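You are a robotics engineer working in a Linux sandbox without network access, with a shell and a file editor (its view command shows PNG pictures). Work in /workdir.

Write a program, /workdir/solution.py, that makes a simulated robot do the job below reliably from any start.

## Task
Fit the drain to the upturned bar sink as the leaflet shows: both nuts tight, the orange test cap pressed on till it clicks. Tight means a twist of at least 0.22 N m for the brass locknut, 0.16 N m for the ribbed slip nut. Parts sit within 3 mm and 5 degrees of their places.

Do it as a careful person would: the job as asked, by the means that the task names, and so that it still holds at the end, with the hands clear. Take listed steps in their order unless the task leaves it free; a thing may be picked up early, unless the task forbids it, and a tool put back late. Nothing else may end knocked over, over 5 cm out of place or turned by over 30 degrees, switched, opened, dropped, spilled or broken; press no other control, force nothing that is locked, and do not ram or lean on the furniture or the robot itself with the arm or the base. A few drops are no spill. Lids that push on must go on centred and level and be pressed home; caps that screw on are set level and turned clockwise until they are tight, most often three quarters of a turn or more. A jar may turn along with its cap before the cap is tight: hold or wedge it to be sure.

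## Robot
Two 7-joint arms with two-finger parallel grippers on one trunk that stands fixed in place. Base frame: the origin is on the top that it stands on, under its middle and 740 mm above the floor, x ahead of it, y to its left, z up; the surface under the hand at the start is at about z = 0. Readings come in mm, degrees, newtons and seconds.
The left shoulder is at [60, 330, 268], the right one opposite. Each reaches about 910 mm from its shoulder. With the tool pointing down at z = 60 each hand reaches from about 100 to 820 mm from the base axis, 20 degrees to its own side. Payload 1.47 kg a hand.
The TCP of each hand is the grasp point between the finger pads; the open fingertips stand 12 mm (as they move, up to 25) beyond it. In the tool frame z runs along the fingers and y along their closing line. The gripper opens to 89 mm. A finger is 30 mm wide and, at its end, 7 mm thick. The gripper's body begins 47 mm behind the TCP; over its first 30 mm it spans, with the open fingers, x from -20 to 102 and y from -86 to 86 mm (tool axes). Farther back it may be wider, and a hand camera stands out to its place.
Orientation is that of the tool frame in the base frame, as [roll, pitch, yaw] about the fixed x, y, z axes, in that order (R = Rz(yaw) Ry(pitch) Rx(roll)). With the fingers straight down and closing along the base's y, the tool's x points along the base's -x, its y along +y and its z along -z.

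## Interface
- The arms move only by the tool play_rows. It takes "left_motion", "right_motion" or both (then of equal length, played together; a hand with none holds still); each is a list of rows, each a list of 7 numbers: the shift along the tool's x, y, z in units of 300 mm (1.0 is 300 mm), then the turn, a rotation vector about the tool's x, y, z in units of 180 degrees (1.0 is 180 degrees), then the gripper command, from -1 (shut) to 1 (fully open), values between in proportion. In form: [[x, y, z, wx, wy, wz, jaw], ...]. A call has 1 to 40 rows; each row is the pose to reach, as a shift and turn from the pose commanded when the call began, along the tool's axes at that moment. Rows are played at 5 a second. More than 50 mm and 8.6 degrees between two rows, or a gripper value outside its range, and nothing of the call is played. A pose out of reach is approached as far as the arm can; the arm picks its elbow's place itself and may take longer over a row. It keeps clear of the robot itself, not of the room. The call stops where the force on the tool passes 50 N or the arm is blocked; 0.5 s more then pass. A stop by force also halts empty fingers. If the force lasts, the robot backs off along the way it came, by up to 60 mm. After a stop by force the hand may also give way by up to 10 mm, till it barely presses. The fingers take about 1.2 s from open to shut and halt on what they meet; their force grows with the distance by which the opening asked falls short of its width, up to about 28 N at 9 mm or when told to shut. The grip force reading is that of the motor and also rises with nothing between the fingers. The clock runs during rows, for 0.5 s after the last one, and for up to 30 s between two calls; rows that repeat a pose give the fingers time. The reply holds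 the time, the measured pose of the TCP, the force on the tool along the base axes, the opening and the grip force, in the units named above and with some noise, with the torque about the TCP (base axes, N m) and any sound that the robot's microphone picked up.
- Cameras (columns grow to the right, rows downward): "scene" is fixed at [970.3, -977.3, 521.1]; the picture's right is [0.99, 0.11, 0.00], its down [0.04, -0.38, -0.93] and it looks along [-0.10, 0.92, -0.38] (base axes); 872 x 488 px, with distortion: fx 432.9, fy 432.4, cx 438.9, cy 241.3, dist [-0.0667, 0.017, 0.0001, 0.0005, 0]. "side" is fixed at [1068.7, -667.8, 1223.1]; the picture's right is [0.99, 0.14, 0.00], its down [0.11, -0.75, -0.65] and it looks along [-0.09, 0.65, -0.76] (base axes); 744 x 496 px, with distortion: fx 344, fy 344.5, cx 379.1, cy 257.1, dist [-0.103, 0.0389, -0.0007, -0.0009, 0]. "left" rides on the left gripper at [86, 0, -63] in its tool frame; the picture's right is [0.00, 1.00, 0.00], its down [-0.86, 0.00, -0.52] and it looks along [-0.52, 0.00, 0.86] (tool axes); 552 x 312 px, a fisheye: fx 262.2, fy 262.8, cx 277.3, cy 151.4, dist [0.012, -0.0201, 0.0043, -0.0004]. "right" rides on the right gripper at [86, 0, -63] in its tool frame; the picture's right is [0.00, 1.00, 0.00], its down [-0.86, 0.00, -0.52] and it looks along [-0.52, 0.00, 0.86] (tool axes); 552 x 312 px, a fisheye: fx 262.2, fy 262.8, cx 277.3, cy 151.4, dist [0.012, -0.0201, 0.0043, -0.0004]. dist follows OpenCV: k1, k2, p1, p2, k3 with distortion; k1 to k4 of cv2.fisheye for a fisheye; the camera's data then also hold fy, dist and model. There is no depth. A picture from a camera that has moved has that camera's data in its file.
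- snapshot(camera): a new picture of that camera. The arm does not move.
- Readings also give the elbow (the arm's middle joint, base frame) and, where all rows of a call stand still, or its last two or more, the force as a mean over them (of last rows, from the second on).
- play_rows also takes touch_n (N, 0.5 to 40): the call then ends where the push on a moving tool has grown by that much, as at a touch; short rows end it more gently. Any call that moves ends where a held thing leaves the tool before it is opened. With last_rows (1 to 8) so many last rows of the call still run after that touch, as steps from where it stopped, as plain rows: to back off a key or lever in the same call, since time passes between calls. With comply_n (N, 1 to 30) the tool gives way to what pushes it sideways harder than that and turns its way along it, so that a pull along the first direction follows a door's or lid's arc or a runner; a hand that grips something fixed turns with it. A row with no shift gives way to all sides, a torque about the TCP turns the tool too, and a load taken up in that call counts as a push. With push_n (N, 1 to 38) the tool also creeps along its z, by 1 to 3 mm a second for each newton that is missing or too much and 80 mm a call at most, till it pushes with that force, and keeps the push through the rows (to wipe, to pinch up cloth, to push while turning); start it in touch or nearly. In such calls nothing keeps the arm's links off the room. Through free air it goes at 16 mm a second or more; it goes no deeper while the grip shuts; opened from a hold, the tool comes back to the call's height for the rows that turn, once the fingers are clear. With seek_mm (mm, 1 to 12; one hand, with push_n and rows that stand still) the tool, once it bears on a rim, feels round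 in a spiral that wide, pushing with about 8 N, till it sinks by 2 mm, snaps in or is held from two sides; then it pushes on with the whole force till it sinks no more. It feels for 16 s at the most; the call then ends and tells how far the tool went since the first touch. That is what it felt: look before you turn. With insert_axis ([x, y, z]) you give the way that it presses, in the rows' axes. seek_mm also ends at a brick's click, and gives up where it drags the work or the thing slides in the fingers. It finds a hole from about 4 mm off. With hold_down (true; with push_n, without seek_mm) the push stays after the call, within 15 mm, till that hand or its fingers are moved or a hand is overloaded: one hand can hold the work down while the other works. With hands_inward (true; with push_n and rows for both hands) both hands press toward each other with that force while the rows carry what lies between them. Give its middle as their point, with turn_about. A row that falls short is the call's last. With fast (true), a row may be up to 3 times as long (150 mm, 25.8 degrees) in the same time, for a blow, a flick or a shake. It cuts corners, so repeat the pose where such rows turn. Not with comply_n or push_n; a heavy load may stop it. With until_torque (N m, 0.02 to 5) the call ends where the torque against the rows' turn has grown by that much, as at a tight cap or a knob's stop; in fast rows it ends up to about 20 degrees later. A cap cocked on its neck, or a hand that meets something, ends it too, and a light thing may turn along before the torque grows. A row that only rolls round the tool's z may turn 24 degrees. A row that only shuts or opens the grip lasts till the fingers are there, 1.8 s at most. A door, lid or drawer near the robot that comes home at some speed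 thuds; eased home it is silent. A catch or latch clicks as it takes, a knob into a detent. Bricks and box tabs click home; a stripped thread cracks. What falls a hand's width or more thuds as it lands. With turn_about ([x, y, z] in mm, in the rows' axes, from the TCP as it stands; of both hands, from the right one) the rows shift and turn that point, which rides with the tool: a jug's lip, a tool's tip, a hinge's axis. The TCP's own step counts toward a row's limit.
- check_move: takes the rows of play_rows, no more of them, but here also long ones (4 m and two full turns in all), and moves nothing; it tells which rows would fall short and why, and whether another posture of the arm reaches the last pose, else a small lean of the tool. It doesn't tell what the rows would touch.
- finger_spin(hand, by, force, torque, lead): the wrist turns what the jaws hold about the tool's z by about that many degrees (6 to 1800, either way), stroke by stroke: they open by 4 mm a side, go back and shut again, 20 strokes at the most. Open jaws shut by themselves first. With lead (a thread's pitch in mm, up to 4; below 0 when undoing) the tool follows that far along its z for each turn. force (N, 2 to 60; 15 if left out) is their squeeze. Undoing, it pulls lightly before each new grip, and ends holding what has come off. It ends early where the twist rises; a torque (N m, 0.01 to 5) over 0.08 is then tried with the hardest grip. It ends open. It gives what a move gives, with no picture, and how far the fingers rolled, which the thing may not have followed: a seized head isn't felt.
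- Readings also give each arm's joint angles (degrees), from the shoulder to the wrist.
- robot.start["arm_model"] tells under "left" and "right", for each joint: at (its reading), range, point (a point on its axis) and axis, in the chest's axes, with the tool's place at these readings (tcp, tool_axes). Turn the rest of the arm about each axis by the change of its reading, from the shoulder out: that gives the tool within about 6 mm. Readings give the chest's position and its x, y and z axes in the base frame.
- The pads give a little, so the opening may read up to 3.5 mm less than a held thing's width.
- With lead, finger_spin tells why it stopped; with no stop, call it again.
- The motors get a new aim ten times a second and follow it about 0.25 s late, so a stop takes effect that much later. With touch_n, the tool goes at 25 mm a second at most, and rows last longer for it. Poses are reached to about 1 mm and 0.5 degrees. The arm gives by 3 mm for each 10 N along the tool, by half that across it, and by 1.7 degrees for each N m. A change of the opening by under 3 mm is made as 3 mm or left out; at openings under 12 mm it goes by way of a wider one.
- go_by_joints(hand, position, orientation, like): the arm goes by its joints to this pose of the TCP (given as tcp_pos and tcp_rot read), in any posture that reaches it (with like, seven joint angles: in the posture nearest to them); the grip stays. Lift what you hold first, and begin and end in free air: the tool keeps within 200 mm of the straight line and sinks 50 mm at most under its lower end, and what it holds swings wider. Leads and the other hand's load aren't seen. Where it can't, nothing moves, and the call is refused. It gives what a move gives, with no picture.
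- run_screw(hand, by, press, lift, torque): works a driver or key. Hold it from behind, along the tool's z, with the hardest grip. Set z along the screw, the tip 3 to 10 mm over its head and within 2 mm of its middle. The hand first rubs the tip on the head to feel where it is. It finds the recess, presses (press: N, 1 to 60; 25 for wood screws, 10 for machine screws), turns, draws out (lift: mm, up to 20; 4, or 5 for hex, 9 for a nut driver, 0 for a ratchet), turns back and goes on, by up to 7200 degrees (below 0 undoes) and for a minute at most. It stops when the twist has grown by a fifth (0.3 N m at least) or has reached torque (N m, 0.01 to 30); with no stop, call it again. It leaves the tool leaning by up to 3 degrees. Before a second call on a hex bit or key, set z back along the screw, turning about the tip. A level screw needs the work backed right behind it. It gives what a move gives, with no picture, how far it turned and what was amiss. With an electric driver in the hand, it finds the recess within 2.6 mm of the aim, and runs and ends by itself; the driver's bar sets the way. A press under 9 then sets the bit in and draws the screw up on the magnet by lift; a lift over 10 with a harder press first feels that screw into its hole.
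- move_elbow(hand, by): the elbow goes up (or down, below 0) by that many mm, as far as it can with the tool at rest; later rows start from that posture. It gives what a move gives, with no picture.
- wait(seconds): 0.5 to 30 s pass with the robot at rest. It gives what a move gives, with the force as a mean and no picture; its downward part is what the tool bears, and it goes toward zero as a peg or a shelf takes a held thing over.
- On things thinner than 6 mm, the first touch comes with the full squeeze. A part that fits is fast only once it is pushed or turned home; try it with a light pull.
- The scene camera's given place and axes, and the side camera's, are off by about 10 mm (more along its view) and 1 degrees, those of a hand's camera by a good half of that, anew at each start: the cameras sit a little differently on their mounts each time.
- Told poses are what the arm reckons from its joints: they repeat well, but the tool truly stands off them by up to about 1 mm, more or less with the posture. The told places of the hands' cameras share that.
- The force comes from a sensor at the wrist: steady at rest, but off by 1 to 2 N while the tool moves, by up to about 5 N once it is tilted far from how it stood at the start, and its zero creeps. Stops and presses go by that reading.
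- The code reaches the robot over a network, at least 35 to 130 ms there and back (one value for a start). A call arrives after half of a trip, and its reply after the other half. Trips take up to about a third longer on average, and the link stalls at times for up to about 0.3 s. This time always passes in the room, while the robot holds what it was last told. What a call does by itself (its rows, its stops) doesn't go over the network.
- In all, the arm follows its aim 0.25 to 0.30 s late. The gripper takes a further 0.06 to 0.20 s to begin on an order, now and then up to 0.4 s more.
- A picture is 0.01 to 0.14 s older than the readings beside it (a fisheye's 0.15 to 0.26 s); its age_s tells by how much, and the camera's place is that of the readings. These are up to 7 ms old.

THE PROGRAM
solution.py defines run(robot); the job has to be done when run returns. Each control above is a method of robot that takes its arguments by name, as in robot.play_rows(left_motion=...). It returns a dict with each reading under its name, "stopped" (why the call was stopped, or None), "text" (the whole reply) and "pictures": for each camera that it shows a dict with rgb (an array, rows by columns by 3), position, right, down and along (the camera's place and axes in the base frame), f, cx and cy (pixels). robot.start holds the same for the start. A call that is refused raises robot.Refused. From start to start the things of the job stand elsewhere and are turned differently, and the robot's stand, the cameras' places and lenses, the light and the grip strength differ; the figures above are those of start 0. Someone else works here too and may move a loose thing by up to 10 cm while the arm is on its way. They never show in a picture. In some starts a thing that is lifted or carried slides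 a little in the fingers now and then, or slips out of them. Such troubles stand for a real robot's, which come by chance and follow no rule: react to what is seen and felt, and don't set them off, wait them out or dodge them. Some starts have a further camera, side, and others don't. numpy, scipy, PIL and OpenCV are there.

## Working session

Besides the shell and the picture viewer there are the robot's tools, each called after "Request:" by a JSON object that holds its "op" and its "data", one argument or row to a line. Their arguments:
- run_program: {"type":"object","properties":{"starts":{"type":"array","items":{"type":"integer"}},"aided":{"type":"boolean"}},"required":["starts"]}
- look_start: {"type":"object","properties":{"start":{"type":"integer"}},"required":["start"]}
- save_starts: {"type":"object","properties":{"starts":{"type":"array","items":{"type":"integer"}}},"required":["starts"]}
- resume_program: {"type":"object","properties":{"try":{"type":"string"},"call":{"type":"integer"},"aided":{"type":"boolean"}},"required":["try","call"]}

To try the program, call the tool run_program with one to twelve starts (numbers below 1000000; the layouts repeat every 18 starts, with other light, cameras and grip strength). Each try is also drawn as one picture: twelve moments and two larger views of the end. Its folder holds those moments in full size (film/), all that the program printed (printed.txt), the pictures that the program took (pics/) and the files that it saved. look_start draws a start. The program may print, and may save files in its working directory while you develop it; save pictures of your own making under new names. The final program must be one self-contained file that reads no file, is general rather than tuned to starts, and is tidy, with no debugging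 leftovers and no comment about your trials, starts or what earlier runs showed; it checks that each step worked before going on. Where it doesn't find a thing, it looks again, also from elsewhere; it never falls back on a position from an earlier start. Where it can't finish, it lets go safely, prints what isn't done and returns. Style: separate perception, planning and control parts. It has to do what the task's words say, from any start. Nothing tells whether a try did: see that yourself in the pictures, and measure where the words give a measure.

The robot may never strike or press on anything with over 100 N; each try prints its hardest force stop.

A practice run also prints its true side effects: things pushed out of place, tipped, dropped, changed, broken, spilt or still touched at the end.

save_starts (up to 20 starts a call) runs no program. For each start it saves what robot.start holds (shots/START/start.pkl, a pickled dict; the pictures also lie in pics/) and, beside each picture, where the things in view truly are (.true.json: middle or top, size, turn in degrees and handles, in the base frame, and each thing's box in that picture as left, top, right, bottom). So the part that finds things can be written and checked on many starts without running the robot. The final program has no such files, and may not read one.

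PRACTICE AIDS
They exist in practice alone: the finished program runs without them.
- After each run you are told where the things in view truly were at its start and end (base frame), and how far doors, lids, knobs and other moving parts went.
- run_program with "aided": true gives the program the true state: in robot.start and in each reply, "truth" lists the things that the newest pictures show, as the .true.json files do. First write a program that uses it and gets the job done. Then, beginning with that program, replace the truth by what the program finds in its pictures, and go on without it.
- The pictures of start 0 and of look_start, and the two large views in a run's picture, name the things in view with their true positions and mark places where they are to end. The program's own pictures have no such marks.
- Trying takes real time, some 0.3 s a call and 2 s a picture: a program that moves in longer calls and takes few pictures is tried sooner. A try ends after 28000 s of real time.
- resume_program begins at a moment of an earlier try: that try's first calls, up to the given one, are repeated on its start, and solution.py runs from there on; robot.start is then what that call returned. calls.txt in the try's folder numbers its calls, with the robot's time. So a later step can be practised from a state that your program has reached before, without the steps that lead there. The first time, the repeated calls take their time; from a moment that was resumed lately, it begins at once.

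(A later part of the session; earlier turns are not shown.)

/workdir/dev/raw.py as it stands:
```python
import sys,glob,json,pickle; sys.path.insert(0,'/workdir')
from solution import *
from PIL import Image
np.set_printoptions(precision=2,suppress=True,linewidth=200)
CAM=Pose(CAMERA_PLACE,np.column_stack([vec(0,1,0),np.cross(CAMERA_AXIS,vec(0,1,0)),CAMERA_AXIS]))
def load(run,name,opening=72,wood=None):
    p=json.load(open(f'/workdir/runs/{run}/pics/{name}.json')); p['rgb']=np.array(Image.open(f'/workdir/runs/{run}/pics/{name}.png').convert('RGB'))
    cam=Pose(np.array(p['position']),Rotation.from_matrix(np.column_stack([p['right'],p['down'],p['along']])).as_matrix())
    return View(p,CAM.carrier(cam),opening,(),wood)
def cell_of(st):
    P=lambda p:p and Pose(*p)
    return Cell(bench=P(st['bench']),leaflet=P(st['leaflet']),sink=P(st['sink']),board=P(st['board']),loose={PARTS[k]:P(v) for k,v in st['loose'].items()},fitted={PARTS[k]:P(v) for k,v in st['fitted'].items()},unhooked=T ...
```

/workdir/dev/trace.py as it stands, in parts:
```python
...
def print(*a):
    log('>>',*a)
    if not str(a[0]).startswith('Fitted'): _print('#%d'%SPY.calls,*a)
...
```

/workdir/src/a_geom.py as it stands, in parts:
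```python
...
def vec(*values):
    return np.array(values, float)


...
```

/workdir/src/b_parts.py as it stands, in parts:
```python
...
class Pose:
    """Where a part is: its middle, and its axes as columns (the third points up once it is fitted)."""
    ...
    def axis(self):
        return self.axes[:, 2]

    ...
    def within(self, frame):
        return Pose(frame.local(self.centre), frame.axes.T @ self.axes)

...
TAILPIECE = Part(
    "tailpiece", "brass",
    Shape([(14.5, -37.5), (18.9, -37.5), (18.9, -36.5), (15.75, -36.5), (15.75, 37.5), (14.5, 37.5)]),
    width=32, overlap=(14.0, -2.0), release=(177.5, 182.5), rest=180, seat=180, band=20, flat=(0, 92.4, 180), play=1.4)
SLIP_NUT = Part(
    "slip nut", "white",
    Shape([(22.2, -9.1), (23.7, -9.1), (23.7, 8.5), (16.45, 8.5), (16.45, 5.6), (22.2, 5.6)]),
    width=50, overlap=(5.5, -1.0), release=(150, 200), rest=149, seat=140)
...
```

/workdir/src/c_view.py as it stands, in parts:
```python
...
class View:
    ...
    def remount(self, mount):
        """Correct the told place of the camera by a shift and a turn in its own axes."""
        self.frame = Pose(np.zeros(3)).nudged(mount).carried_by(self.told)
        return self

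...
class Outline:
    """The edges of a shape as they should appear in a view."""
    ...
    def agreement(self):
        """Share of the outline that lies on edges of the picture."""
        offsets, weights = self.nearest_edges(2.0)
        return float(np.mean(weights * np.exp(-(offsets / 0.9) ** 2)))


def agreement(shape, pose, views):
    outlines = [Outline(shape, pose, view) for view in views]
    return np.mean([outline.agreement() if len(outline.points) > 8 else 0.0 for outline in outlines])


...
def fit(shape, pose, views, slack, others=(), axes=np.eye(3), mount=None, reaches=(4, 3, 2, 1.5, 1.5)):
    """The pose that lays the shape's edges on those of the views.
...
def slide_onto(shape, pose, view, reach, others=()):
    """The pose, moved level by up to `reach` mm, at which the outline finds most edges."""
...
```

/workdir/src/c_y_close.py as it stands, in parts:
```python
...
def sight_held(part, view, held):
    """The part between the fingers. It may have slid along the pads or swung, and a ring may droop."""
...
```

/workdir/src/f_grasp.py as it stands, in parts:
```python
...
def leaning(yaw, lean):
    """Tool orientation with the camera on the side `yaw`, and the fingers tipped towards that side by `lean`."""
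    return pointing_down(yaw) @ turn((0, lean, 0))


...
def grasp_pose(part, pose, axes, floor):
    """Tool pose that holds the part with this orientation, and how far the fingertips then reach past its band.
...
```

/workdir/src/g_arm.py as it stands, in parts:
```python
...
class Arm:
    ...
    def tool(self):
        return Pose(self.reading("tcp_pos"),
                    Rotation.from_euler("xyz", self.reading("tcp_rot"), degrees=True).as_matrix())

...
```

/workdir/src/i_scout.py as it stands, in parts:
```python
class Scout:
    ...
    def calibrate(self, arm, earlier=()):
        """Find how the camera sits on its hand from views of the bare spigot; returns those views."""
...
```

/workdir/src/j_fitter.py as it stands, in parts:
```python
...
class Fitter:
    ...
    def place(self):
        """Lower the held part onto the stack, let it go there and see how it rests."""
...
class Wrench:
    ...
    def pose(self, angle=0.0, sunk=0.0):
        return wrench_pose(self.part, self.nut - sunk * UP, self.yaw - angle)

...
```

View /workdir/pics/m.png

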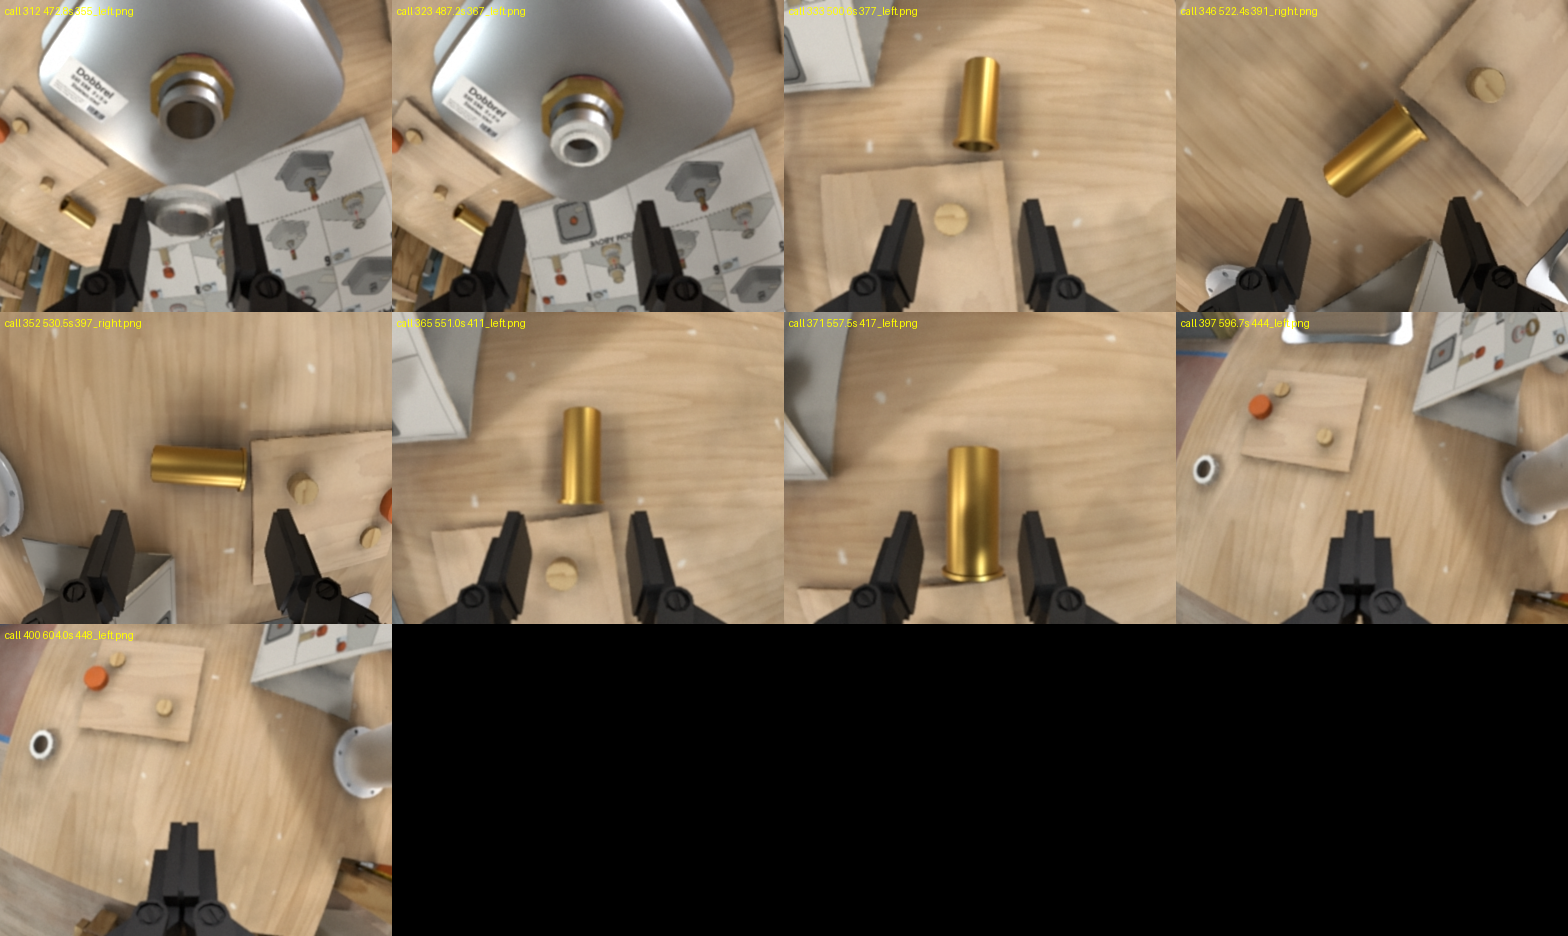

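```bash
cd /workdir; for f in runs/0[5-9]*/printed.txt; do if grep -q "tailpiece is not in the hand" $f; then echo "$f: $(grep -c 'tailpiece is not in' $f) $(tail -1 $f | cut -c1-90)"; fi; done; ls runs | grep -c '^0[5-9]'; sed -n 1,199p src/c_view.py
```

```text
runs/054_start129/printed.txt: 1 done 7/7, 61 pictures, cpu 78s, wall 1534s
runs/061_start134/printed.txt: 1 done 4/7, 87 pictures, cpu 221s, wall 1609s
runs/066_start153/printed.txt: 1 done 7/7, 70 pictures, cpu 132s, wall 1794s
runs/069_start162/printed.txt: 1 done 7/7, 70 pictures, cpu 124s, wall 1706s
runs/073_start169/printed.txt: 1 done 7/7, 57 pictures, cpu 77s, wall 1462s
runs/074_start184/printed.txt: 1 done 7/7, 66 pictures, cpu 87s, wall 1482s
runs/074_start188/printed.txt: 1 done 7/7, 61 pictures, cpu 91s, wall 1506s
runs/088_start206/printed.txt: 1 Stopped: the tailpiece was not found. Not done: tailpiece, slip nut, test cap.
runs/090_start235/printed.txt: 1 Stopped: the tailpiece was not found. Not done: tailpiece, slip nut, test cap.
190


# ----------------------------------------------------------------------------------------------------------------------
# Perception: finding things by laying their edges and colours on the pictures of the hand cameras
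# ----------------------------------------------------------------------------------------------------------------------

class View:
    """A picture from a hand: its fisheye lens, the camera's place, and the fingers and arms that hide things in it."""

    def __init__(self, picture, tool, opening, screens=(), wood=None):
        self.image = picture["rgb"].astype(np.float32)
        self.focal = vec(picture["f"], picture.get("fy", picture["f"]))
        self.middle = vec(picture["cx"], picture["cy"])
        self.dist = [*picture["dist"][::-1], 1.0]
        axes = np.column_stack([picture["right"], picture["down"], picture["along"]])
        self.told = self.frame = Pose(np.array(picture["position"], float), Rotation.from_matrix(axes).as_matrix())
        self.tool, self.opening, self.screens = tool, opening, list(screens)
        smooth = cv2.GaussianBlur(self.image, (0, 0), 0.6)
        self.slope = [cv2.Scharr(smooth, cv2.CV_32F, *order, scale=1 / 32) for order in ((1, 0), (0, 1))]
        self.light = cv2.GaussianBlur(self.image.mean(axis=2), (0, 0), 3)
        self.wood = self.wood_tone() if wood is None else wood

    def remount(self, mount):
        """Correct the told place of the camera by a shift and a turn in its own axes."""
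        self.frame = Pose(np.zeros(3)).nudged(mount).carried_by(self.told)
        return self

    def project(self, points):
        local = self.frame.local(points)
        off = np.hypot(local[..., 0], local[..., 1]) + 1e-9
        angle = np.minimum(np.arctan2(off, local[..., 2]), 1.5)
        return local[..., :2] * (angle * np.polyval(self.dist, angle ** 2) / off)[..., None] * self.focal + self.middle

    def ground(self, pixels, height):
        """Where the rays through the pixels meet a level plane; far away for rays that do not."""
        flat = (pixels - self.middle) / self.focal
        angles = np.linspace(0, 1.4, 100)
        angle = np.interp(np.linalg.norm(flat, axis=-1, keepdims=True),
                          angles * np.polyval(self.dist, angles ** 2), angles)
        rays = np.concatenate([unit(flat) * np.sin(angle), np.cos(angle)], axis=-1) @ self.frame.axes.T
        return self.frame.centre + rays * (self.frame.centre[2] - height) / np.maximum(-rays[..., 2:], 0.02)

    def shows(self, points):
        """Whether each point lies in the picture and is not behind a finger or a screen."""
        pixels = self.project(points)
        inside = np.all((pixels > 2) & (pixels < vec(*self.image.shape[1::-1]) - 3), axis=-1)
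        inside &= np.linalg.norm(pixels - self.middle, axis=-1) < self.image.shape[1] * 0.5 - 6
        centres, radii = finger_balls(self.opening)
        centres, rays = self.tool.place(centres) - self.frame.centre, points - self.frame.centre
        lengths = np.linalg.norm(rays, axis=-1, keepdims=True)
        ahead = rays / lengths @ centres.T
        along = np.minimum(ahead, lengths)
        inside &= np.all(np.sum(centres ** 2, axis=1) + along * (along - 2 * ahead) > (radii + 1.0) ** 2, axis=-1)
        for screen in self.screens:
            inside &= ~screen.hides(points, self.frame.centre)
        return inside

    def coarse_pixels(self):
        rows, columns = self.image.shape[:2]
        return np.stack(np.meshgrid(np.arange(1.5, columns, 4), np.arange(1.5, rows, 4)), axis=-1)

    def full_size(self, mask):
        return cv2.resize(mask.astype(np.uint8), self.image.shape[1::-1], interpolation=cv2.INTER_NEAREST) > 0

    @cached_property
    def open_pixels(self):
        """Mask of the pixels that show the room rather than the robot."""
        return self.full_size(ndimage.binary_erosion(self.shows(self.ground(self.coarse_pixels(), 0.0))))

    @cached_property
    def tones(self):
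        """For each pixel, in logarithms: redness, yellowness and brightness."""
        red, green, blue = np.moveaxis(np.log(cv2.GaussianBlur(self.image, (0, 0), 0.5) + 8.0), 2, 0)
        return np.dstack([red - green, green - blue, green])

    def wood_tone(self):
        """The tones of the bench top: the commonest among the yellower pixels before the robot."""
        pixels = self.coarse_pixels()
        ground = self.ground(pixels, 0.0)
        near = (np.linalg.norm(ground - vec(420, 0, 0), axis=-1) < 600) & self.shows(ground)
        tones = sample(self.tones, pixels)[near]
        tone = np.median(tones[tones[:, 1] > np.percentile(tones[:, 1], 65)], axis=0)
        for _ in range(4):
            tone = np.median(tones[np.linalg.norm((tones - tone)[:, :2], axis=1) < 0.1], axis=0)
        return tone

    def edge_strength(self, pixels, normals):
        """Contrast across the given directions; `pixels` has a row of samples for each direction."""
        across = sum(sample(s, pixels) * normals[:, None, i, None] for i, s in enumerate(self.slope))
        return np.linalg.norm(across, axis=-1)


def sample(image, pixels):
    pixels = np.atleast_2d(pixels).astype(np.float32)
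    values = cv2.remap(image, pixels.reshape(len(pixels), -1, 2), None, cv2.INTER_LINEAR,
                       borderMode=cv2.BORDER_REPLICATE)
    return values.reshape(pixels.shape[:-1] + image.shape[2:])


class Outline:
    """The edges of a shape as they should appear in a view."""

    def __init__(self, shape, pose, view, others=()):
        points, tangents, outward = shape.edges(pose.local(view.frame.centre))
        seen = unobstructed(pose.place(points), view, others)
        self.view, self.points = view, points[seen]
        self.pixels = view.project(pose.place(self.points))
        along = unit(view.project(pose.place(self.points + 0.1 * tangents[seen])) - self.pixels)
        self.normals = np.column_stack([along[:, 1], -along[:, 0]])
        self.outer = np.linalg.norm(outward[seen], axis=1) > 0
        out = view.project(pose.place(self.points + 0.1 * outward[seen])) - self.pixels
        self.normals[np.sum(out * self.normals, axis=1) < 0] *= -1

    def nearest_edges(self, reach):
        """Offset (pixels) along each normal to the best edge within reach, and a weight for it."""
        steps = np.arange(-reach - 0.5, reach + 0.6, 0.5)
        strength = self.view.edge_strength(self.pixels[:, None] + self.normals[:, None] * steps[:, None], self.normals)
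        left, middle, right = strength[:, :-2], strength[:, 1:-1], strength[:, 2:]
        peaks = middle * (middle >= left) * (middle > right)
        best = np.argmax(np.sqrt(peaks) * np.exp(-(steps[1:-1] / reach) ** 2), axis=1)
        a, b, c, height = (v[np.arange(len(best)), best] for v in (left, middle, right, peaks))
        offsets = steps[1:-1][best] + 0.25 * np.clip((c - a) / np.maximum(2 * b - a - c, 1e-3), -1, 1)
        return offsets, self.saturate(height[:, None], self.pixels[:, None])[:, 0]

    def saturate(self, strength, pixels):
        contrast = (strength / (sample(self.view.light, pixels) + 25.0)) ** 2
        return contrast / (contrast + 0.05 ** 2)

    def support(self, shifts):
        """Mean edge evidence (0 to 1) for the outline moved by each shift in the picture."""
        pixels = self.pixels[:, None] + shifts
        return self.saturate(self.view.edge_strength(pixels, self.normals), pixels).mean(axis=0)

    def agreement(self):
        """Share of the outline that lies on edges of the picture."""
        offsets, weights = self.nearest_edges(2.0)
        return float(np.mean(weights * np.exp(-(offsets / 0.9) ** 2)))


def agreement(shape, pose, views):
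    outlines = [Outline(shape, pose, view) for view in views]
    return np.mean([outline.agreement() if len(outline.points) > 8 else 0.0 for outline in outlines])


def unobstructed(points, view, others):
    seen = view.shows(points)
    for shape, pose in others:
        seen &= ~shape.hides(pose.local(points), pose.local(view.frame.centre))
    return seen


MOUNT_SLACK = vec(5, 5, 8, 0.5, 0.5, 0.5)


def fit(shape, pose, views, slack, others=(), axes=np.eye(3), mount=None, reaches=(4, 3, 2, 1.5, 1.5)):
    """The pose that lays the shape's edges on those of the views.

    `slack` is how far each of the six coordinates may stray (mm, degrees, along `axes`). With `mount`,
    the camera's mount is fitted too, and corrected in place.
    """
    slack = np.array([*slack, *(() if mount is None else MOUNT_SLACK)], float)
    state = np.array([*np.zeros(6), *(() if mount is None else mount)])

    def misses(values):
        moved = pose.nudged(values, axes)
        for view in views if mount is not None else ():
            view.remount(values[6:])
        return np.concatenate([np.sum((o.view.project(moved.place(o.points)) - o.pixels) * o.normals, axis=1)
                               for o in outlines])

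    for reach in reaches:
        outlines = [o for o in (Outline(shape, pose.nudged(state, axes), view, others) for view in views)
                    if len(o.points) > 8]
        if not outlines:
            break
        offsets, weights = (np.concatenate(column) for column in zip(*(o.nearest_edges(reach) for o in outlines)))
        jacobian = np.column_stack([misses(state + 0.05 * step) / 0.05 for step in np.eye(len(state))])
        change = np.zeros(len(state))
        for scale in (reach, reach / 2, reach / 3, reach / 4):
            trust = weights / (1 + ((jacobian @ change - offsets) / scale) ** 2) ** 2
            normal = jacobian.T * trust @ jacobian + np.diag(slack ** -2)
            change = np.linalg.solve(normal, jacobian.T @ (trust * offsets) - state / slack ** 2)
        state = state + change
        misses(state)
    if mount is not None:
        mount[:] = state[6:]
    return pose.nudged(state, axes)


def slide_onto(shape, pose, view, reach, others=()):
    """The pose, moved level by up to `reach` mm, at which the outline finds most edges."""
    outline = Outline(shape, pose, view, others)
    if len(outline.points) < 12:
        return pose
    step = np.linalg.norm(pose.centre - view.frame.centre) / view.focal[0]
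    grid = np.arange(-reach, reach + step, step)
    moves = np.array([(x, y, 0) for x in grid for y in grid if np.hypot(x, y) <= reach])
    support = outline.support(view.project(pose.centre + moves) - view.project(pose.centre))
    return Pose(pose.centre + moves[np.argmax(support)], pose.axes)
```

```bash
cd /workdir; ls runs/090_start230/pics | grep png | head -16; cat runs/090_start230/pics/508_left.json; sed -n 205,304p src/b_parts.py; cat dev/trace.py | head -120
```

```text
000_left.png
000_right.png
000_scene.png
000_side.png
007_right.png
013_right.png
016_right.png
021_right.png
031_right.png
039_right.png
081_left.png
086_left.png
091_left.png
1004_left.png
1008_left.png
1011_left.png
{"position": [654.8, 439.9, 191.8], "right": [-0.2915, -0.9566, -0.0027], "down": [-0.9491, 0.2888, 0.126], "along": [-0.1197, 0.0394, -0.992], "f": 262.2, "cx": 277.3, "cy": 151.4, "fy": 262.8, "dist": [0.012, -0.0201, 0.0043, -0.0004], "model": "fisheye", "age_s": 0.185}

def fingertip(opening):
    """How far the fingertips stand beyond the TCP: they swing on 55 mm links."""
    return np.sqrt(55.0 ** 2 - (opening / 2 - 9.0) ** 2) - 30.0


def finger_balls(opening):
    """Centres (tool frame) and radii of spheres that fill the fingers and their links."""
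    tip, balls = fingertip(opening), []
    for side, x in itertools.product((-1, 1), (-11, -4, 4, 11)):
        balls += [(x, side * (opening / 2 + r), tip - back, r)
                  for back, r in ((3.5, 3.5), (9, 4), (15, 4.5), (22, 5), (30, 6), (40, 7))]
        balls += [(x / 2, side * (opening / 2 + out), tip - back, 12) for out, back in ((14, 50), (20, 64))]
    balls = np.array(balls)
    return balls[:, :3], balls[:, 3]


def ring_shape(inner, outer, height, flats=0):
    return Shape([(inner, -height / 2), (outer, -height / 2), (outer, height / 2), (inner, height / 2)], flats)


@dataclass(eq=False)
class Part:
    name: str
    colour: str
    shape: Shape
    width: float          # across the fingers
    overlap: tuple        # how far the fingertips reach past the band: wanted, and at least
    release: tuple        # heights of its middle between which it may be let go on the spigot
    rest: float           # height of its middle once it has been let go there
    seat: float           # height of its middle once it is fitted
    band: float = 0.0     # where the pads hold it, above its middle
    offset: float = 0.0   # of the fingers from its axis, where it is taken by its wall
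    flat: tuple = (0, 180)  # tilts at which it lies on a flat top
    play: float = 0.75    # how far off the middle it still goes on

    def flattened(self, pose):
        """The nearest pose in which it can lie on a flat top."""
        return pose.tilted_to(min(self.flat, key=lambda tilt: abs(tilt - pose.tilt)))


@dataclass
class Thread:
    """How a nut is screwed down."""
    twist: float    # N m that it is tightened to; well over what the job asks, since the reading is noisy
    enough: float   # N m that will do where the fingers slip or the sink turns along before that
    lean: float     # of the tool, to keep the palm off what stands above the nut
    overlap: float  # how far the fingertips reach past the nut's middle
    strokes: tuple  # degrees that one stroke may turn, the best first
    pace: float     # degrees a row
    pitch: float = 2.15


LEAFLET_HALF, LEAFLET_HEIGHT, LEAFLET_BACK, LEAFLET_FRONT = 210.0, 265.0, -53.0, 96.0
LEAFLET = Sheet([(LEAFLET_FRONT, -LEAFLET_HALF, 0), (LEAFLET_FRONT, LEAFLET_HALF, 0),
                 (LEAFLET_BACK, LEAFLET_HALF, LEAFLET_HEIGHT), (LEAFLET_BACK, -LEAFLET_HALF, LEAFLET_HEIGHT)], 14)
BENCH_DEPTH, BENCH_WIDTH = 795.0, 1215.0
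BENCH = Sheet([(0, 0, 0), (-BENCH_DEPTH, 0, 0), (-BENCH_DEPTH, -BENCH_WIDTH, 0), (0, -BENCH_WIDTH, 0)], 30)
SINK_RIM = Sheet([(135, -120, 2), (135, 120, 2), (120, 135, 2), (-120, 135, 2), (-135, 120, 2), (-135, -120, 2),
                  (-120, -135, 2), (120, -135, 2)], 22)
SPIGOT = Shape([(15.15, -43.7), (22.9, -40), (22.9, -24.3), (19.2, -20.3),
                (19.2, -11.9), (19.65, -11.9), (19.65, 0), (15.15, 0)])
SPIGOT_TOP, BOWL_TOP, BOWL_HALF, RIM_HALF = 140.0, 100.0, 115.0, 135.0

GASKET = Part(
    "rubber gasket", "black", ring_shape(23.6, 29.8, 4),
    width=11, overlap=(6.0, -1.0), release=(139, 152), rest=102, seat=102, offset=24.2, play=1.4)
FRICTION_RING = Part(
    "friction ring", "red", ring_shape(23.5, 29.8, 2),
    width=60, overlap=(7.0, -1.0), release=(111, 124), rest=105, seat=105)
LOCKNUT = Part(
    "locknut", "brass", ring_shape(23.05, 28.5, 10.8, flats=8),
    width=57, overlap=(6.5, 0.0), release=(116, 124), rest=120.5, seat=111.5)
WASHER = Part(
    "tailpiece washer", "white",
    Shape([(10.8, -6.25), (12.3, -6.25), (13.7, -4.6), (13.7, -1.2), (19, -1.2),
           (19, 1.2), (13.7, 1.2), (13.7, 4.6), (12.3, 6.25), (10.8, 6.25)]),
    width=38, overlap=(2.7, 0.5), release=(139, 145), rest=141.25, seat=141.25, play=1.2)
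TAILPIECE = Part(
    "tailpiece", "brass",
    Shape([(14.5, -37.5), (18.9, -37.5), (18.9, -36.5), (15.75, -36.5), (15.75, 37.5), (14.5, 37.5)]),
    width=32, overlap=(14.0, -2.0), release=(177.5, 182.5), rest=180, seat=180, band=20, flat=(0, 92.4, 180), play=1.4)
SLIP_NUT = Part(
    "slip nut", "white",
    Shape([(22.2, -9.1), (23.7, -9.1), (23.7, 8.5), (16.45, 8.5), (16.45, 5.6), (22.2, 5.6)]),
    width=50, overlap=(5.5, -1.0), release=(150, 200), rest=149, seat=140)
CAP = Part(
    "test cap", "orange",
    Shape([(16.5, -9.7), (19.75, -9.7), (19.75, 8.3), (18, 10.3), (0, 10.3), (0, 7.5), (16.5, 7.5)]),
    width=39, overlap=(6.0, -2.0), release=(210, 217), rest=213, seat=212)
PARTS = [GASKET, FRICTION_RING, LOCKNUT, WASHER, TAILPIECE, SLIP_NUT, CAP]
THREADS = {LOCKNUT: Thread(twist=0.42, enough=0.28, lean=0, overlap=3.0, strokes=(270, 180, 90), pace=18),
           SLIP_NUT: Thread(twist=0.34, enough=0.215, lean=-38, overlap=8.0, strokes=(120, 90, 60), pace=6)}
RINGS, CUPS = PARTS[:3], PARTS[5:]  # a cup is open at one end, and has to be the right way up

RAIL_TOP, BOARD_TOP = 21.0, 9.0
LEVELS = (0.0, BOARD_TOP, RAIL_TOP, BOWL_TOP)
BOARD_HALF, PEGS, PEG_HALF = vec(85, 95, BOARD_TOP), (vec(-40, -48, 0), vec(40, 48, 0)), vec(15, 15, 29)
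BOARD = Sheet([BOARD_HALF * (x, y, 1) for x, y in ((1, -1), (1, 1), (-1, 1), (-1, -1))], 10)


# ---- development tracing (not part of the final file)
import pickle,time,builtins,traceback,sys
np.set_printoptions(precision=1,suppress=True,linewidth=250)
NAMES={GASKET:'rubber gasket',FRICTION_RING:'friction ring',LOCKNUT:'brass locknut',WASHER:'tailpiece washer',TAILPIECE:'flanged tailpiece',SLIP_NUT:'ribbed slip nut',CAP:'test cap'}
CALLS=open('calls.pkl','wb'); LOG=open('log.txt','w',buffering=1); _print=print
class Spy:
    def __init__(s,robot): s.r=robot; s.Refused=robot.Refused; s.start=robot.start; s.last=dict(robot.start); s.n=0; s.calls=0; s.T={t['name']:t for t in robot.start.get('truth',[])}; s.job=None
    def __getattr__(s,name):
        def f(**k):
            s.calls+=1
            try: r=getattr(s.r,name)(**k)
            except s.Refused as e: log('   REFUSED',name,str(e)[:30],k.get('hand'),np.round(s.last.get(k.get('hand','left')+'_joint angles')),np.round(k.get('like',0))); raise
            s.last.update(r); s.T.update({t['name']:t for t in r.get('truth',[]) or []})
            pickle.dump((s.calls,name,k,{a:b for a,b in r.items() if a not in('pictures','truth')}),CALLS); CALLS.flush()
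            if name=='snapshot':
                s.n+=1; cam=k['camera']; a=getattr(s.job.mover,cam,None); tag='/'.join(x.name for x in traceback.extract_stack()[-6:-3])
                pickle.dump({'pic':r['pictures'][cam],'tag':tag[-28:],'mount':a and a.mount,'state':dump_state(s.job),'read':{a:b for a,b in s.last.items() if a!='pictures'}},open(f'p_{s.n:03d}_{cam}.pkl','wb'))
            else:
                ex=[l[:150] for l in r['text'].split('\n') if not l.startswith(('left_','right_','chest','time','taken')) and 'joints allow' not in l and 'so far' not in l and 'as much as was asked' not in l and 'amount asked' not in l]
                j=s.job
                if j and j.cell.unhooked and (k.get('hand')=='left' or 'left_motion' in k):
                    g=j.mover.left.kin.clearance(np.array([r['left_joint angles']],float),[j.cell.rail()])[0]
                    if g<14: log('rodgap %.0f'%g,name,np.round(r['left_joint angles']))
                if r.get('stopped') and 'touch_n' not in k and 'until_torque' not in k: log('   stopped',name,r['stopped'])
                if ex:
                    log('   text',name,ex)
                    if any('leant' in e or 'struck' in e for e in ex): _print('CONTACT',s.calls,ex)
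            return r
        return f
def dump_state(j):
    c=j.cell; P=lambda p:p and (p.centre,p.axes); g=j.fitter.grasp
    return dict(bench=P(c.bench),leaflet=P(c.leaflet),sink=P(c.sink),board=P(c.board),loose={PARTS.index(k):P(v) for k,v in c.loose.items()},fitted={PARTS.index(k):P(v) for k,v in c.fitted.items()},grasp=g and (PARTS.index(g.part),P(g.held)))
def log(*a): _print('#%d p%d %.0fs'%(SPY.calls,SPY.n,SPY.last.get('time',0)),*a,file=LOG)
def print(*a):
    log('>>',*a)
    if not str(a[0]).startswith('Fitted'): _print('#%d'%SPY.calls,*a)
def show(x):
    if isinstance(x,Pose): return '%s t%.1f y%.0f'%(x.centre,x.tilt,bearing(x.axes[:,0]))
    if isinstance(x,Sighting): return '%s s=%.2f'%(show(x.pose),x.score)
    if isinstance(x,Plan): return '%s c%.0f/%.0f q%s %s'%(x.arm.name,x.cost,x.option.cost,x.posture.round().astype(int),show(x.option.poses[-1]))
    if isinstance(x,Option): return 'opt c%.0f %s'%(x.cost,show(x.poses[-1]))
    if isinstance(x,(Part,Arm)): return x.name
    if isinstance(x,(tuple,list)): return '('+', '.join(show(y) for y in x[:3])+')'
    if isinstance(x,(float,np.floating)): return '%.2f'%x
    if isinstance(x,(View,Cell)): return ''
    return str(x)
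def true(part,r=None):
    t=SPY.T.get(NAMES.get(part,part)); return '| err %s t%s y%s'%(r.pose.centre-vec(*t['centre'])-(70*UP if 'sink' in t['name'] else 0),t['tilt'],t['yaw']) if t else ''
def hook(owner,name,after=None):
    f=owner[name] if isinstance(owner,dict) else getattr(owner,name)
    def g(*a,**k):
        t=time.process_time(); r=f(*a,**k); t=time.process_time()-t
        log(name,after(r,*a) if after else show(r),'[%.0fs]'%t if t>3 else ''); return r
    owner.__setitem__(name,g) if isinstance(owner,dict) else setattr(owner,name,g)
def st(a): return '%s %s F%s w%.1f'%(a.name,a.tool.centre,a.force,a.opening)
G=globals()
for n in ('find_sink','find_leaflet','find_bench','calibrate','rail_bearing','find_board','leaflet_shift'): hook(G,n)
hook(G,'sight_stack',lambda r,*a:show(r)+true('upturned bar sink',r))
hook(G,'sight_again',lambda r,p,*a:p.name+' '+show(r)+true(p,r)); hook(G,'sight_on_stack',lambda r,p,*a:p.name+' '+show(r)+true(p,r))
hook(G,'sight_held',lambda r,p,v,h:'%s from %s ax%.1f to %s ax%.1f'%(p.name,h.centre,57*h.axis[0],show(Sighting(r.pose.within(v.tool),r.score)),57*r.pose.within(v.tool).axis[0])+(' | err %s t%s'%(r.pose.within(v.tool).centre-v.tool.local(vec(*SPY.T[NAMES[p]]['centre'])),SPY.T[NAMES[p]]['tilt']) if NAMES[p] in SPY.T else ''))
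hook(Mover,'pinch_leaflet',lambda r,m,s:st(m.right)); hook(Mover,'slide_leaflet',lambda r,m,s:st(m.right)); hook(Mover,'start'); hook(Mover,'park',lambda r,m,a,*k:'%s %s'%(r,a.name)); hook(Fitter,'nearby_grasp')
hook(G,'sight_on_sink',lambda r,p,*a:show(sorted(r,key=lambda s:-s.score))); hook(Scout,'note_loose',lambda r,s,*a:' '.join('%s%s%.0f'%(p.name[-4:],q.centre.round().astype(int),q.tilt) for p,q in s.cell.loose.items()))
hook(Scout,'look_closer',lambda r,s,a,p,v:show(s.cell.loose[p]))
hook(Arm,'feel',lambda r,a,g,*k:'%s %s short %.1f'%(r,st(a),np.linalg.norm(g.centre-a.tool.centre)))
hook(Wrench,'grip',lambda r,w:st(w.arm)+' idle %.2f'%w.idle)
hook(Wrench,'advance',lambda r,w,a:'%.0f turned %.0f z%.1f tw %.2f F%s'%(a,w.turned,w.nut[2],w.arm.twist_about(w.nut)-w.idle,w.arm.force))
hook(Fitter,'press_cap'); hook(Fitter,'drag_out'); hook(Fitter,'shove'); hook(Fitter,"hand_over"); hook(Fitter,"feel_for_thread"); hook(Wrench,'pull',lambda r,w,h:'%s z%.1f'%(r,w.nut[2])); hook(Fitter,'screw_down'); hook(Fitter,'tamp'); hook(Fitter,'lower'); hook(Wrench,'twist'); hook(Wrench,'tighten')
hook(Scout,'is_still_seated'); hook(Wrench,'twist_released'); hook(Scout,'examine')
_swing=Planner.elbow_swing
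def swing(pl,arm,poses):
    r=_swing(pl,arm,poses)
    if len(r): log('swing',len(r),arm.posture.round(),'->',r[-1].round(),'gap',pl.gaps_along(arm,np.array([arm.posture,r[-1]]),[arm.tool,*poses],[pl.cell.rail()]))
    return r
Planner.elbow_swing=swing
def run(robot):
    global SPY
    SPY=Spy(robot); job=SPY.job=Job(SPY); t=time.time()
    try: job.run()
    finally: _print('done %d/7, %d pictures, cpu %.0fs, wall %.0fs'%(len(job.done),SPY.n,time.process_time(),time.time()-t))
```

```bash
cd /workdir; ls runs/090_start230/pics | grep png | sort -n | sed -n 5,16p | tr '\n' ' '; cat > dev/h230.py <<'EOF'
import sys; sys.path.insert(0,'/workdir/dev')
from raw import *
import glob
run='090_start230'
names=sorted([f.split('/')[-1][:-4] for f in glob.glob(f'/workdir/runs/{run}/pics/*.png')],key=lambda n:int(n.split('_')[0]))
sink=Pose(vec(480,110,140))
R=[load(run,n,0) for n in names[6:10]]; L=[load(run,n,0) for n in names[10:14]]
mr,s1=calibrate(R,sink); ml,s2=calibrate(L,sink); print(mr,s1.centre,ml,s2.centre)
pickle.dump((mr,ml,R[0].wood,L[0].wood),open('/workdir/dev/m230.pkl','wb'))
EOF
python dev/h230.py
cat > dev/h230b.py <<'EOF'
import sys; sys.path.insert(0,'/workdir/dev')
from raw import *
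run='090_start230'
mr,ml,wr,wl=pickle.load(open('/workdir/dev/m230.pkl','rb'))
def held0(lean):
    axes=leaning(0,lean); pose=Pose(vec(0,0,9.1)); t,_=grasp_pose(SLIP_NUT,pose,axes,0.0); return pose.within(t)
def sw(h): return np.degrees(np.arctan2(h.axis[0],-h.axis[2]))
def go(names,h,m,w):
    ims=[]
    for n in names:
        v=load(run,n,49,w).remount(m); s=sight_held(SLIP_NUT,v,h); 
        if s.score>1: h=s.pose.within(v.tool)
        g=s.pose.within(v.tool)
        print(n,'tool tilt %.0f'%v.tool.tilt,g.centre,'swing %.1f side %.1f'%(sw(g),57*g.axis[1]),'score %.2f'%s.score,'world tilt %.1f'%s.pose.tilt)
        im=cv2.resize(v.image,None,fx=3,fy=3,interpolation=cv2.INTER_CUBIC).clip(0,255).astype(np.uint8).copy()
        for p in Outline(SLIP_NUT.shape,s.pose,v).pixels: cv2.circle(im,tuple(int(x) for x in p*3+1),1,(255,0,0),-1)
        ims.append(im[390:936,570:1110])
    return np.hstack(ims)
if __name__=='__main__':
    h=held0(-24); print(h.centre,sw(h))
    a=go(['508_left','515_left','557_left','621_left'],h,ml,wl)
    h=held0(0); print(h.centre,sw(h))
    b=go(['718_right','731_right','740_right','915_right'],h,mr,wr)
    Image.fromarray(np.vstack([a,b])).save('/workdir/pics/m.png')
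EOF
python dev/h230b.py
```

```text
007_right.png 013_right.png 016_right.png 021_right.png 031_right.png 039_right.png 081_left.png 086_left.png 091_left.png 103_left.png 117_right.png 122_right.png [-5.65  3.78 -7.76  0.07 -0.39  0.09] [480.55 107.71 140.  ] [-3.36 -0.5   1.35 -0.01  0.09 -0.17] [480.63 106.83 140.  ]
[-0.   -0.   20.98] -24.0
508_left tool tilt 156 [ 0.   -0.18 20.96] swing -3.8 side 0.0 score 1.09 world tilt 27.7
515_left tool tilt 157 [-0.2  -0.61 21.84] swing 22.6 side -0.0 score 1.49 world tilt 0.9
557_left tool tilt 157 [-0.13 -0.61 21.79] swing 22.4 side -0.0 score 1.45 world tilt 0.8
621_left tool tilt 158 [ 0.15 -0.58 21.49] swing 21.3 side -0.0 score 1.45 world tilt 0.9
[ 0.    0.   17.12] 0.0
718_right tool tilt 91 [-6.95  0.56 17.15] swing -0.4 side -0.0 score 1.16 world tilt 89.8
731_right tool tilt 178 [-6.78  0.65 10.28] swing 2.1 side -0.0 score 1.15 world tilt 0.6
740_right tool tilt 180 [-6.76  0.56 10.65] swing 3.0 side -0.0 score 0.78 world tilt 3.3
915_right tool tilt 180 [-6.84  0.64  9.74] swing 1.2 side 0.0 score 1.16 world tilt 1.3
```

View /workdir/pics/m.png

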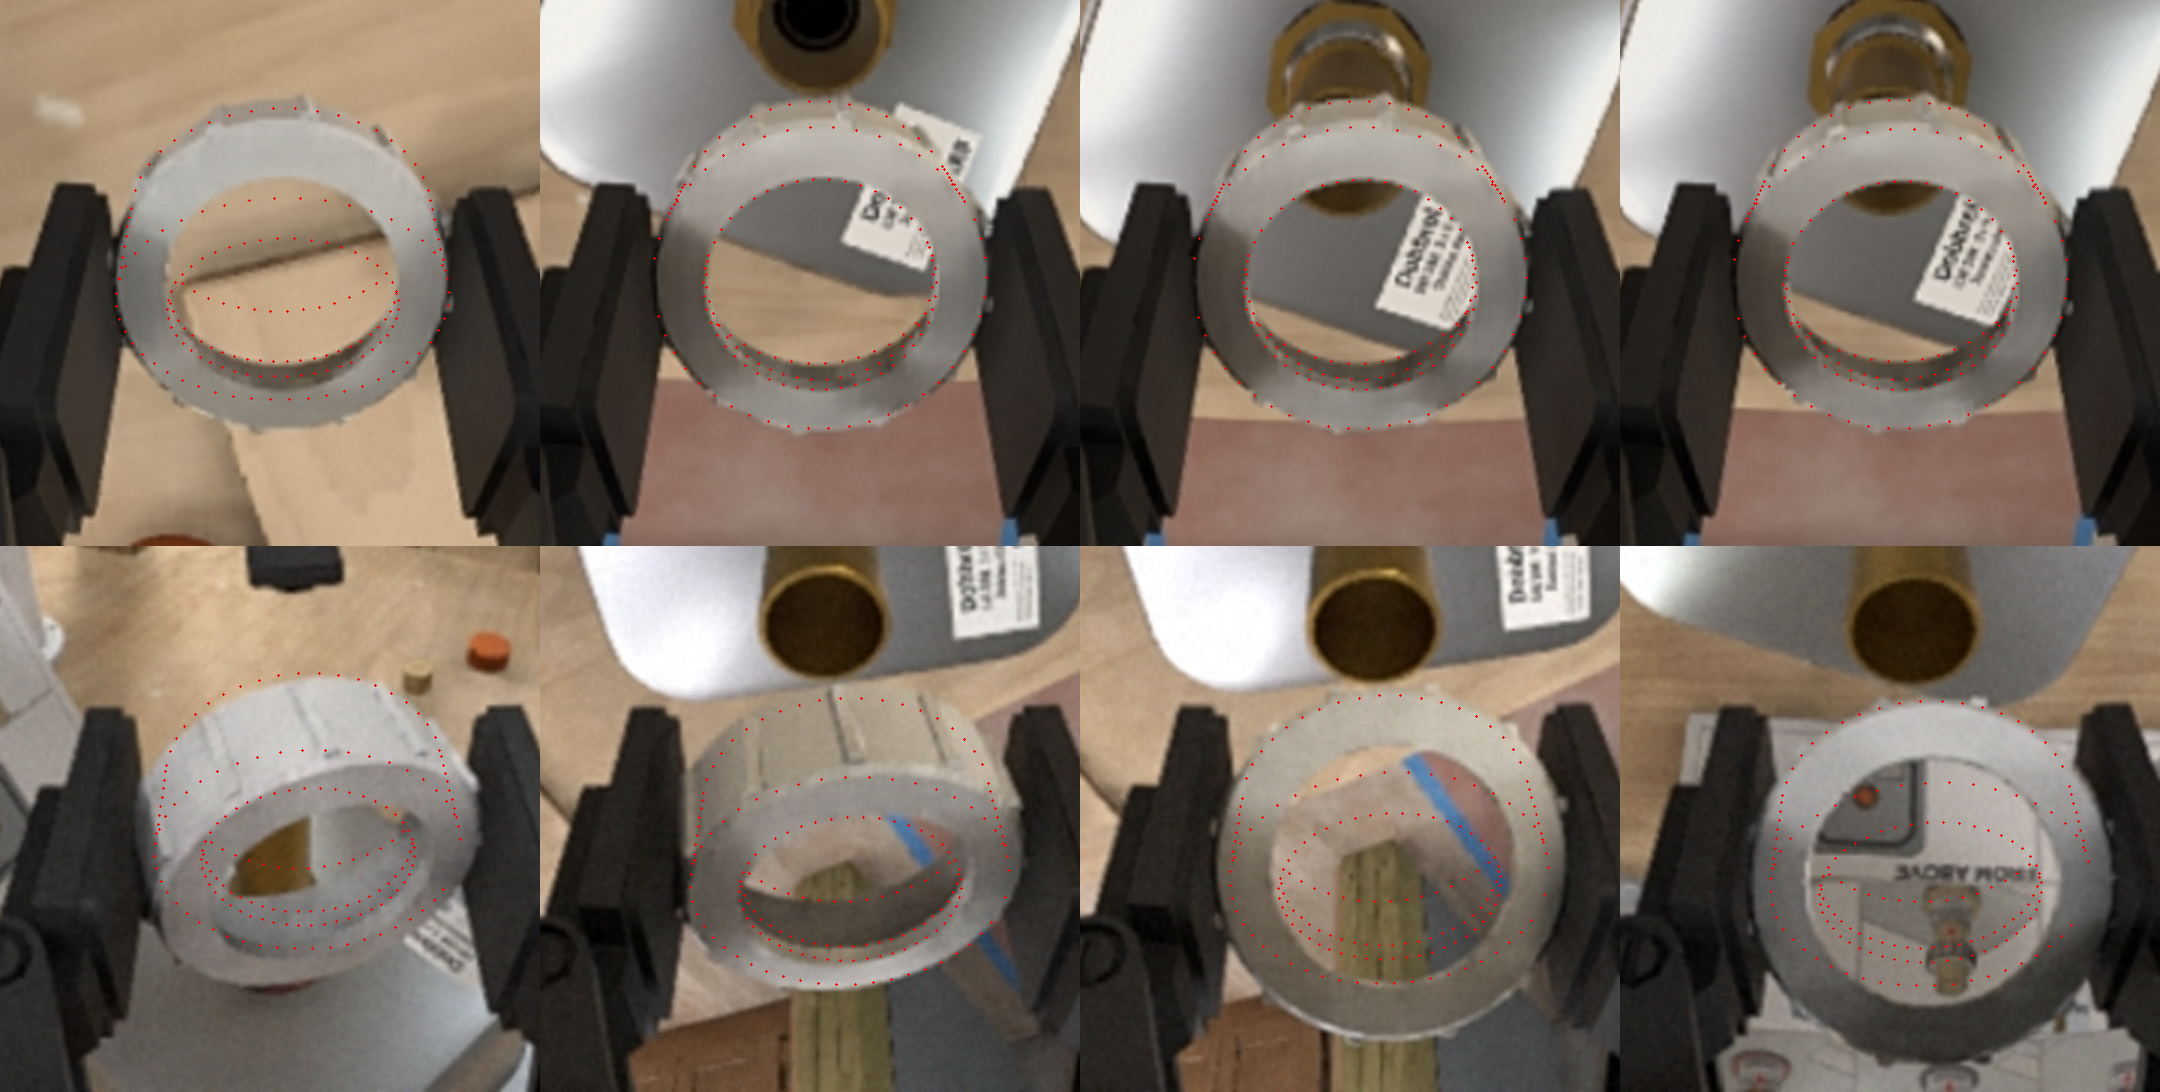

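```bash
cd /workdir; cat > dev/h230c.py <<'EOF'
from h230b import *
def tube(n,m,w,op,start,others=()):
    v=load(run,n,op,w).remount(m)
    t=fit(TAILPIECE.shape,slide_onto(TAILPIECE.shape,start,v,6),[v],(1.5,1.5,0.1,1,1,0.1),others)
    print(n,'tube',t.centre,'tilt %.1f'%t.tilt,'top',t.place(vec(0,0,37.5)),'agree %.2f'%agreement(TAILPIECE.shape,t,[v]))
    return v,t
st=Pose(vec(480.6,107,180))
ims=[]
for n,m,w,op in (('489_left',ml,wl,47),('515_left',ml,wl,49),('631_right',mr,wr,75),('655_right',mr,wr,75),('731_right',mr,wr,49),('908_left',ml,wl,75)):
    v,t=tube(n,m,w,op,st)
    im=cv2.resize(v.image,None,fx=3,fy=3,interpolation=cv2.INTER_CUBIC).clip(0,255).astype(np.uint8).copy()
    for p in Outline(TAILPIECE.shape,t,v).pixels: cv2.circle(im,tuple(int(x) for x in p*3+1),1,(255,0,0),-1)
    ims.append(im[150:650,680:980])
Image.fromarray(np.hstack(ims)).save('/workdir/pics/m.png')
h=held0(24)
for n in ('508_left','515_left','527_left','557_left','621_left'):
    v=load(run,n,49,wl).remount(ml); s=sight_held(SLIP_NUT,v,h); h=s.pose.within(v.tool)
    print(n,'tool',v.tool.centre,'held',h.centre,'%.1f'%sw(h),'nut',s.pose.centre,'tilt %.1f'%s.pose.tilt,'%.2f'%s.score)
EOF
cd dev; python h230c.py; sed -n 466,510p ../runs/090_start230/calls.txt | awk '{printf "%s:%s:%s ", $1,$2,substr($4,1,2)}'
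```

```text
489_left tube [479.81 109.09 180.  ] tilt 0.3 top [479.86 109.3  217.5 ] agree 0.60
515_left tube [480.2  109.91 180.  ] tilt 0.2 top [480.3 109.8 217.5] agree 0.56
631_right tube [480.25 112.39 180.  ] tilt 0.7 top [479.99 112.01 217.5 ] agree 0.55
655_right tube [480.49 112.25 180.  ] tilt 0.9 top [480.18 111.71 217.49] agree 0.54
731_right tube [480.48 109.66 179.99] tilt 0.6 top [480.16 109.87 217.49] agree 0.53
908_left tube [478.48 108.37 179.99] tilt 0.6 top [478.13 108.55 217.49] agree 0.67
508_left tool [604.11 455.61  99.34] held [-0.36 -0.21 22.01] 22.9 nut [612.42 453.36  79.07] tilt 1.0 1.44
515_left tool [518.41 109.23 307.27] held [-0.27 -0.61 21.96] 23.1 nut [509.92 108.55 287.02] tilt 0.4 1.50
527_left tool [487.94 109.72 307.39] held [-0.09 -0.6  21.82] 22.6 nut [479.34 109.05 287.33] tilt 0.8 1.46
557_left tool [488.06 111.94 306.86] held [ 0.02 -0.6  21.68] 22.3 nut [479.55 111.29 286.92] tilt 0.8 1.46
621_left tool [487.32 110.91 307.08] held [ 0.34 -0.55 21.33] 21.3 nut [478.95 110.31 287.46] tilt 0.9 1.46
466:692.2:sn 467:694.3:pl 468:695.6:pl 469:696.4:pl 470:697.2:pl 471:698.1:pl 472:698.9:pl 473:703.0:pl 474:703.9:pl 475:705.9:pl 476:707.0:wa 477:707.1:sn 478:708.7:pl 479:710.1:pl 480:711.0:pl 481:711.8:pl 482:712.6:pl 483:713.5:pl 484:717.6:pl 485:718.5:pl 486:719.3:pl 487:721.3:pl 488:722.1:pl 489:723.0:pl 490:724.8:pl 491:725.7:pl 492:726.7:pl 493:728.8:pl 494:729.6:pl 495:730.4:pl 496:732.5:pl 497:733.3:pl 498:734.1:pl 499:736.1:pl 500:736.9:pl 501:737.8:pl 502:739.8:pl 503:740.6:pl 504:742.0:pl 505:743.1:wa 506:743.2:sn 507:744.8:pl 508:746.0:pl 509:746.8:pl 510:747.6:pl 
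```

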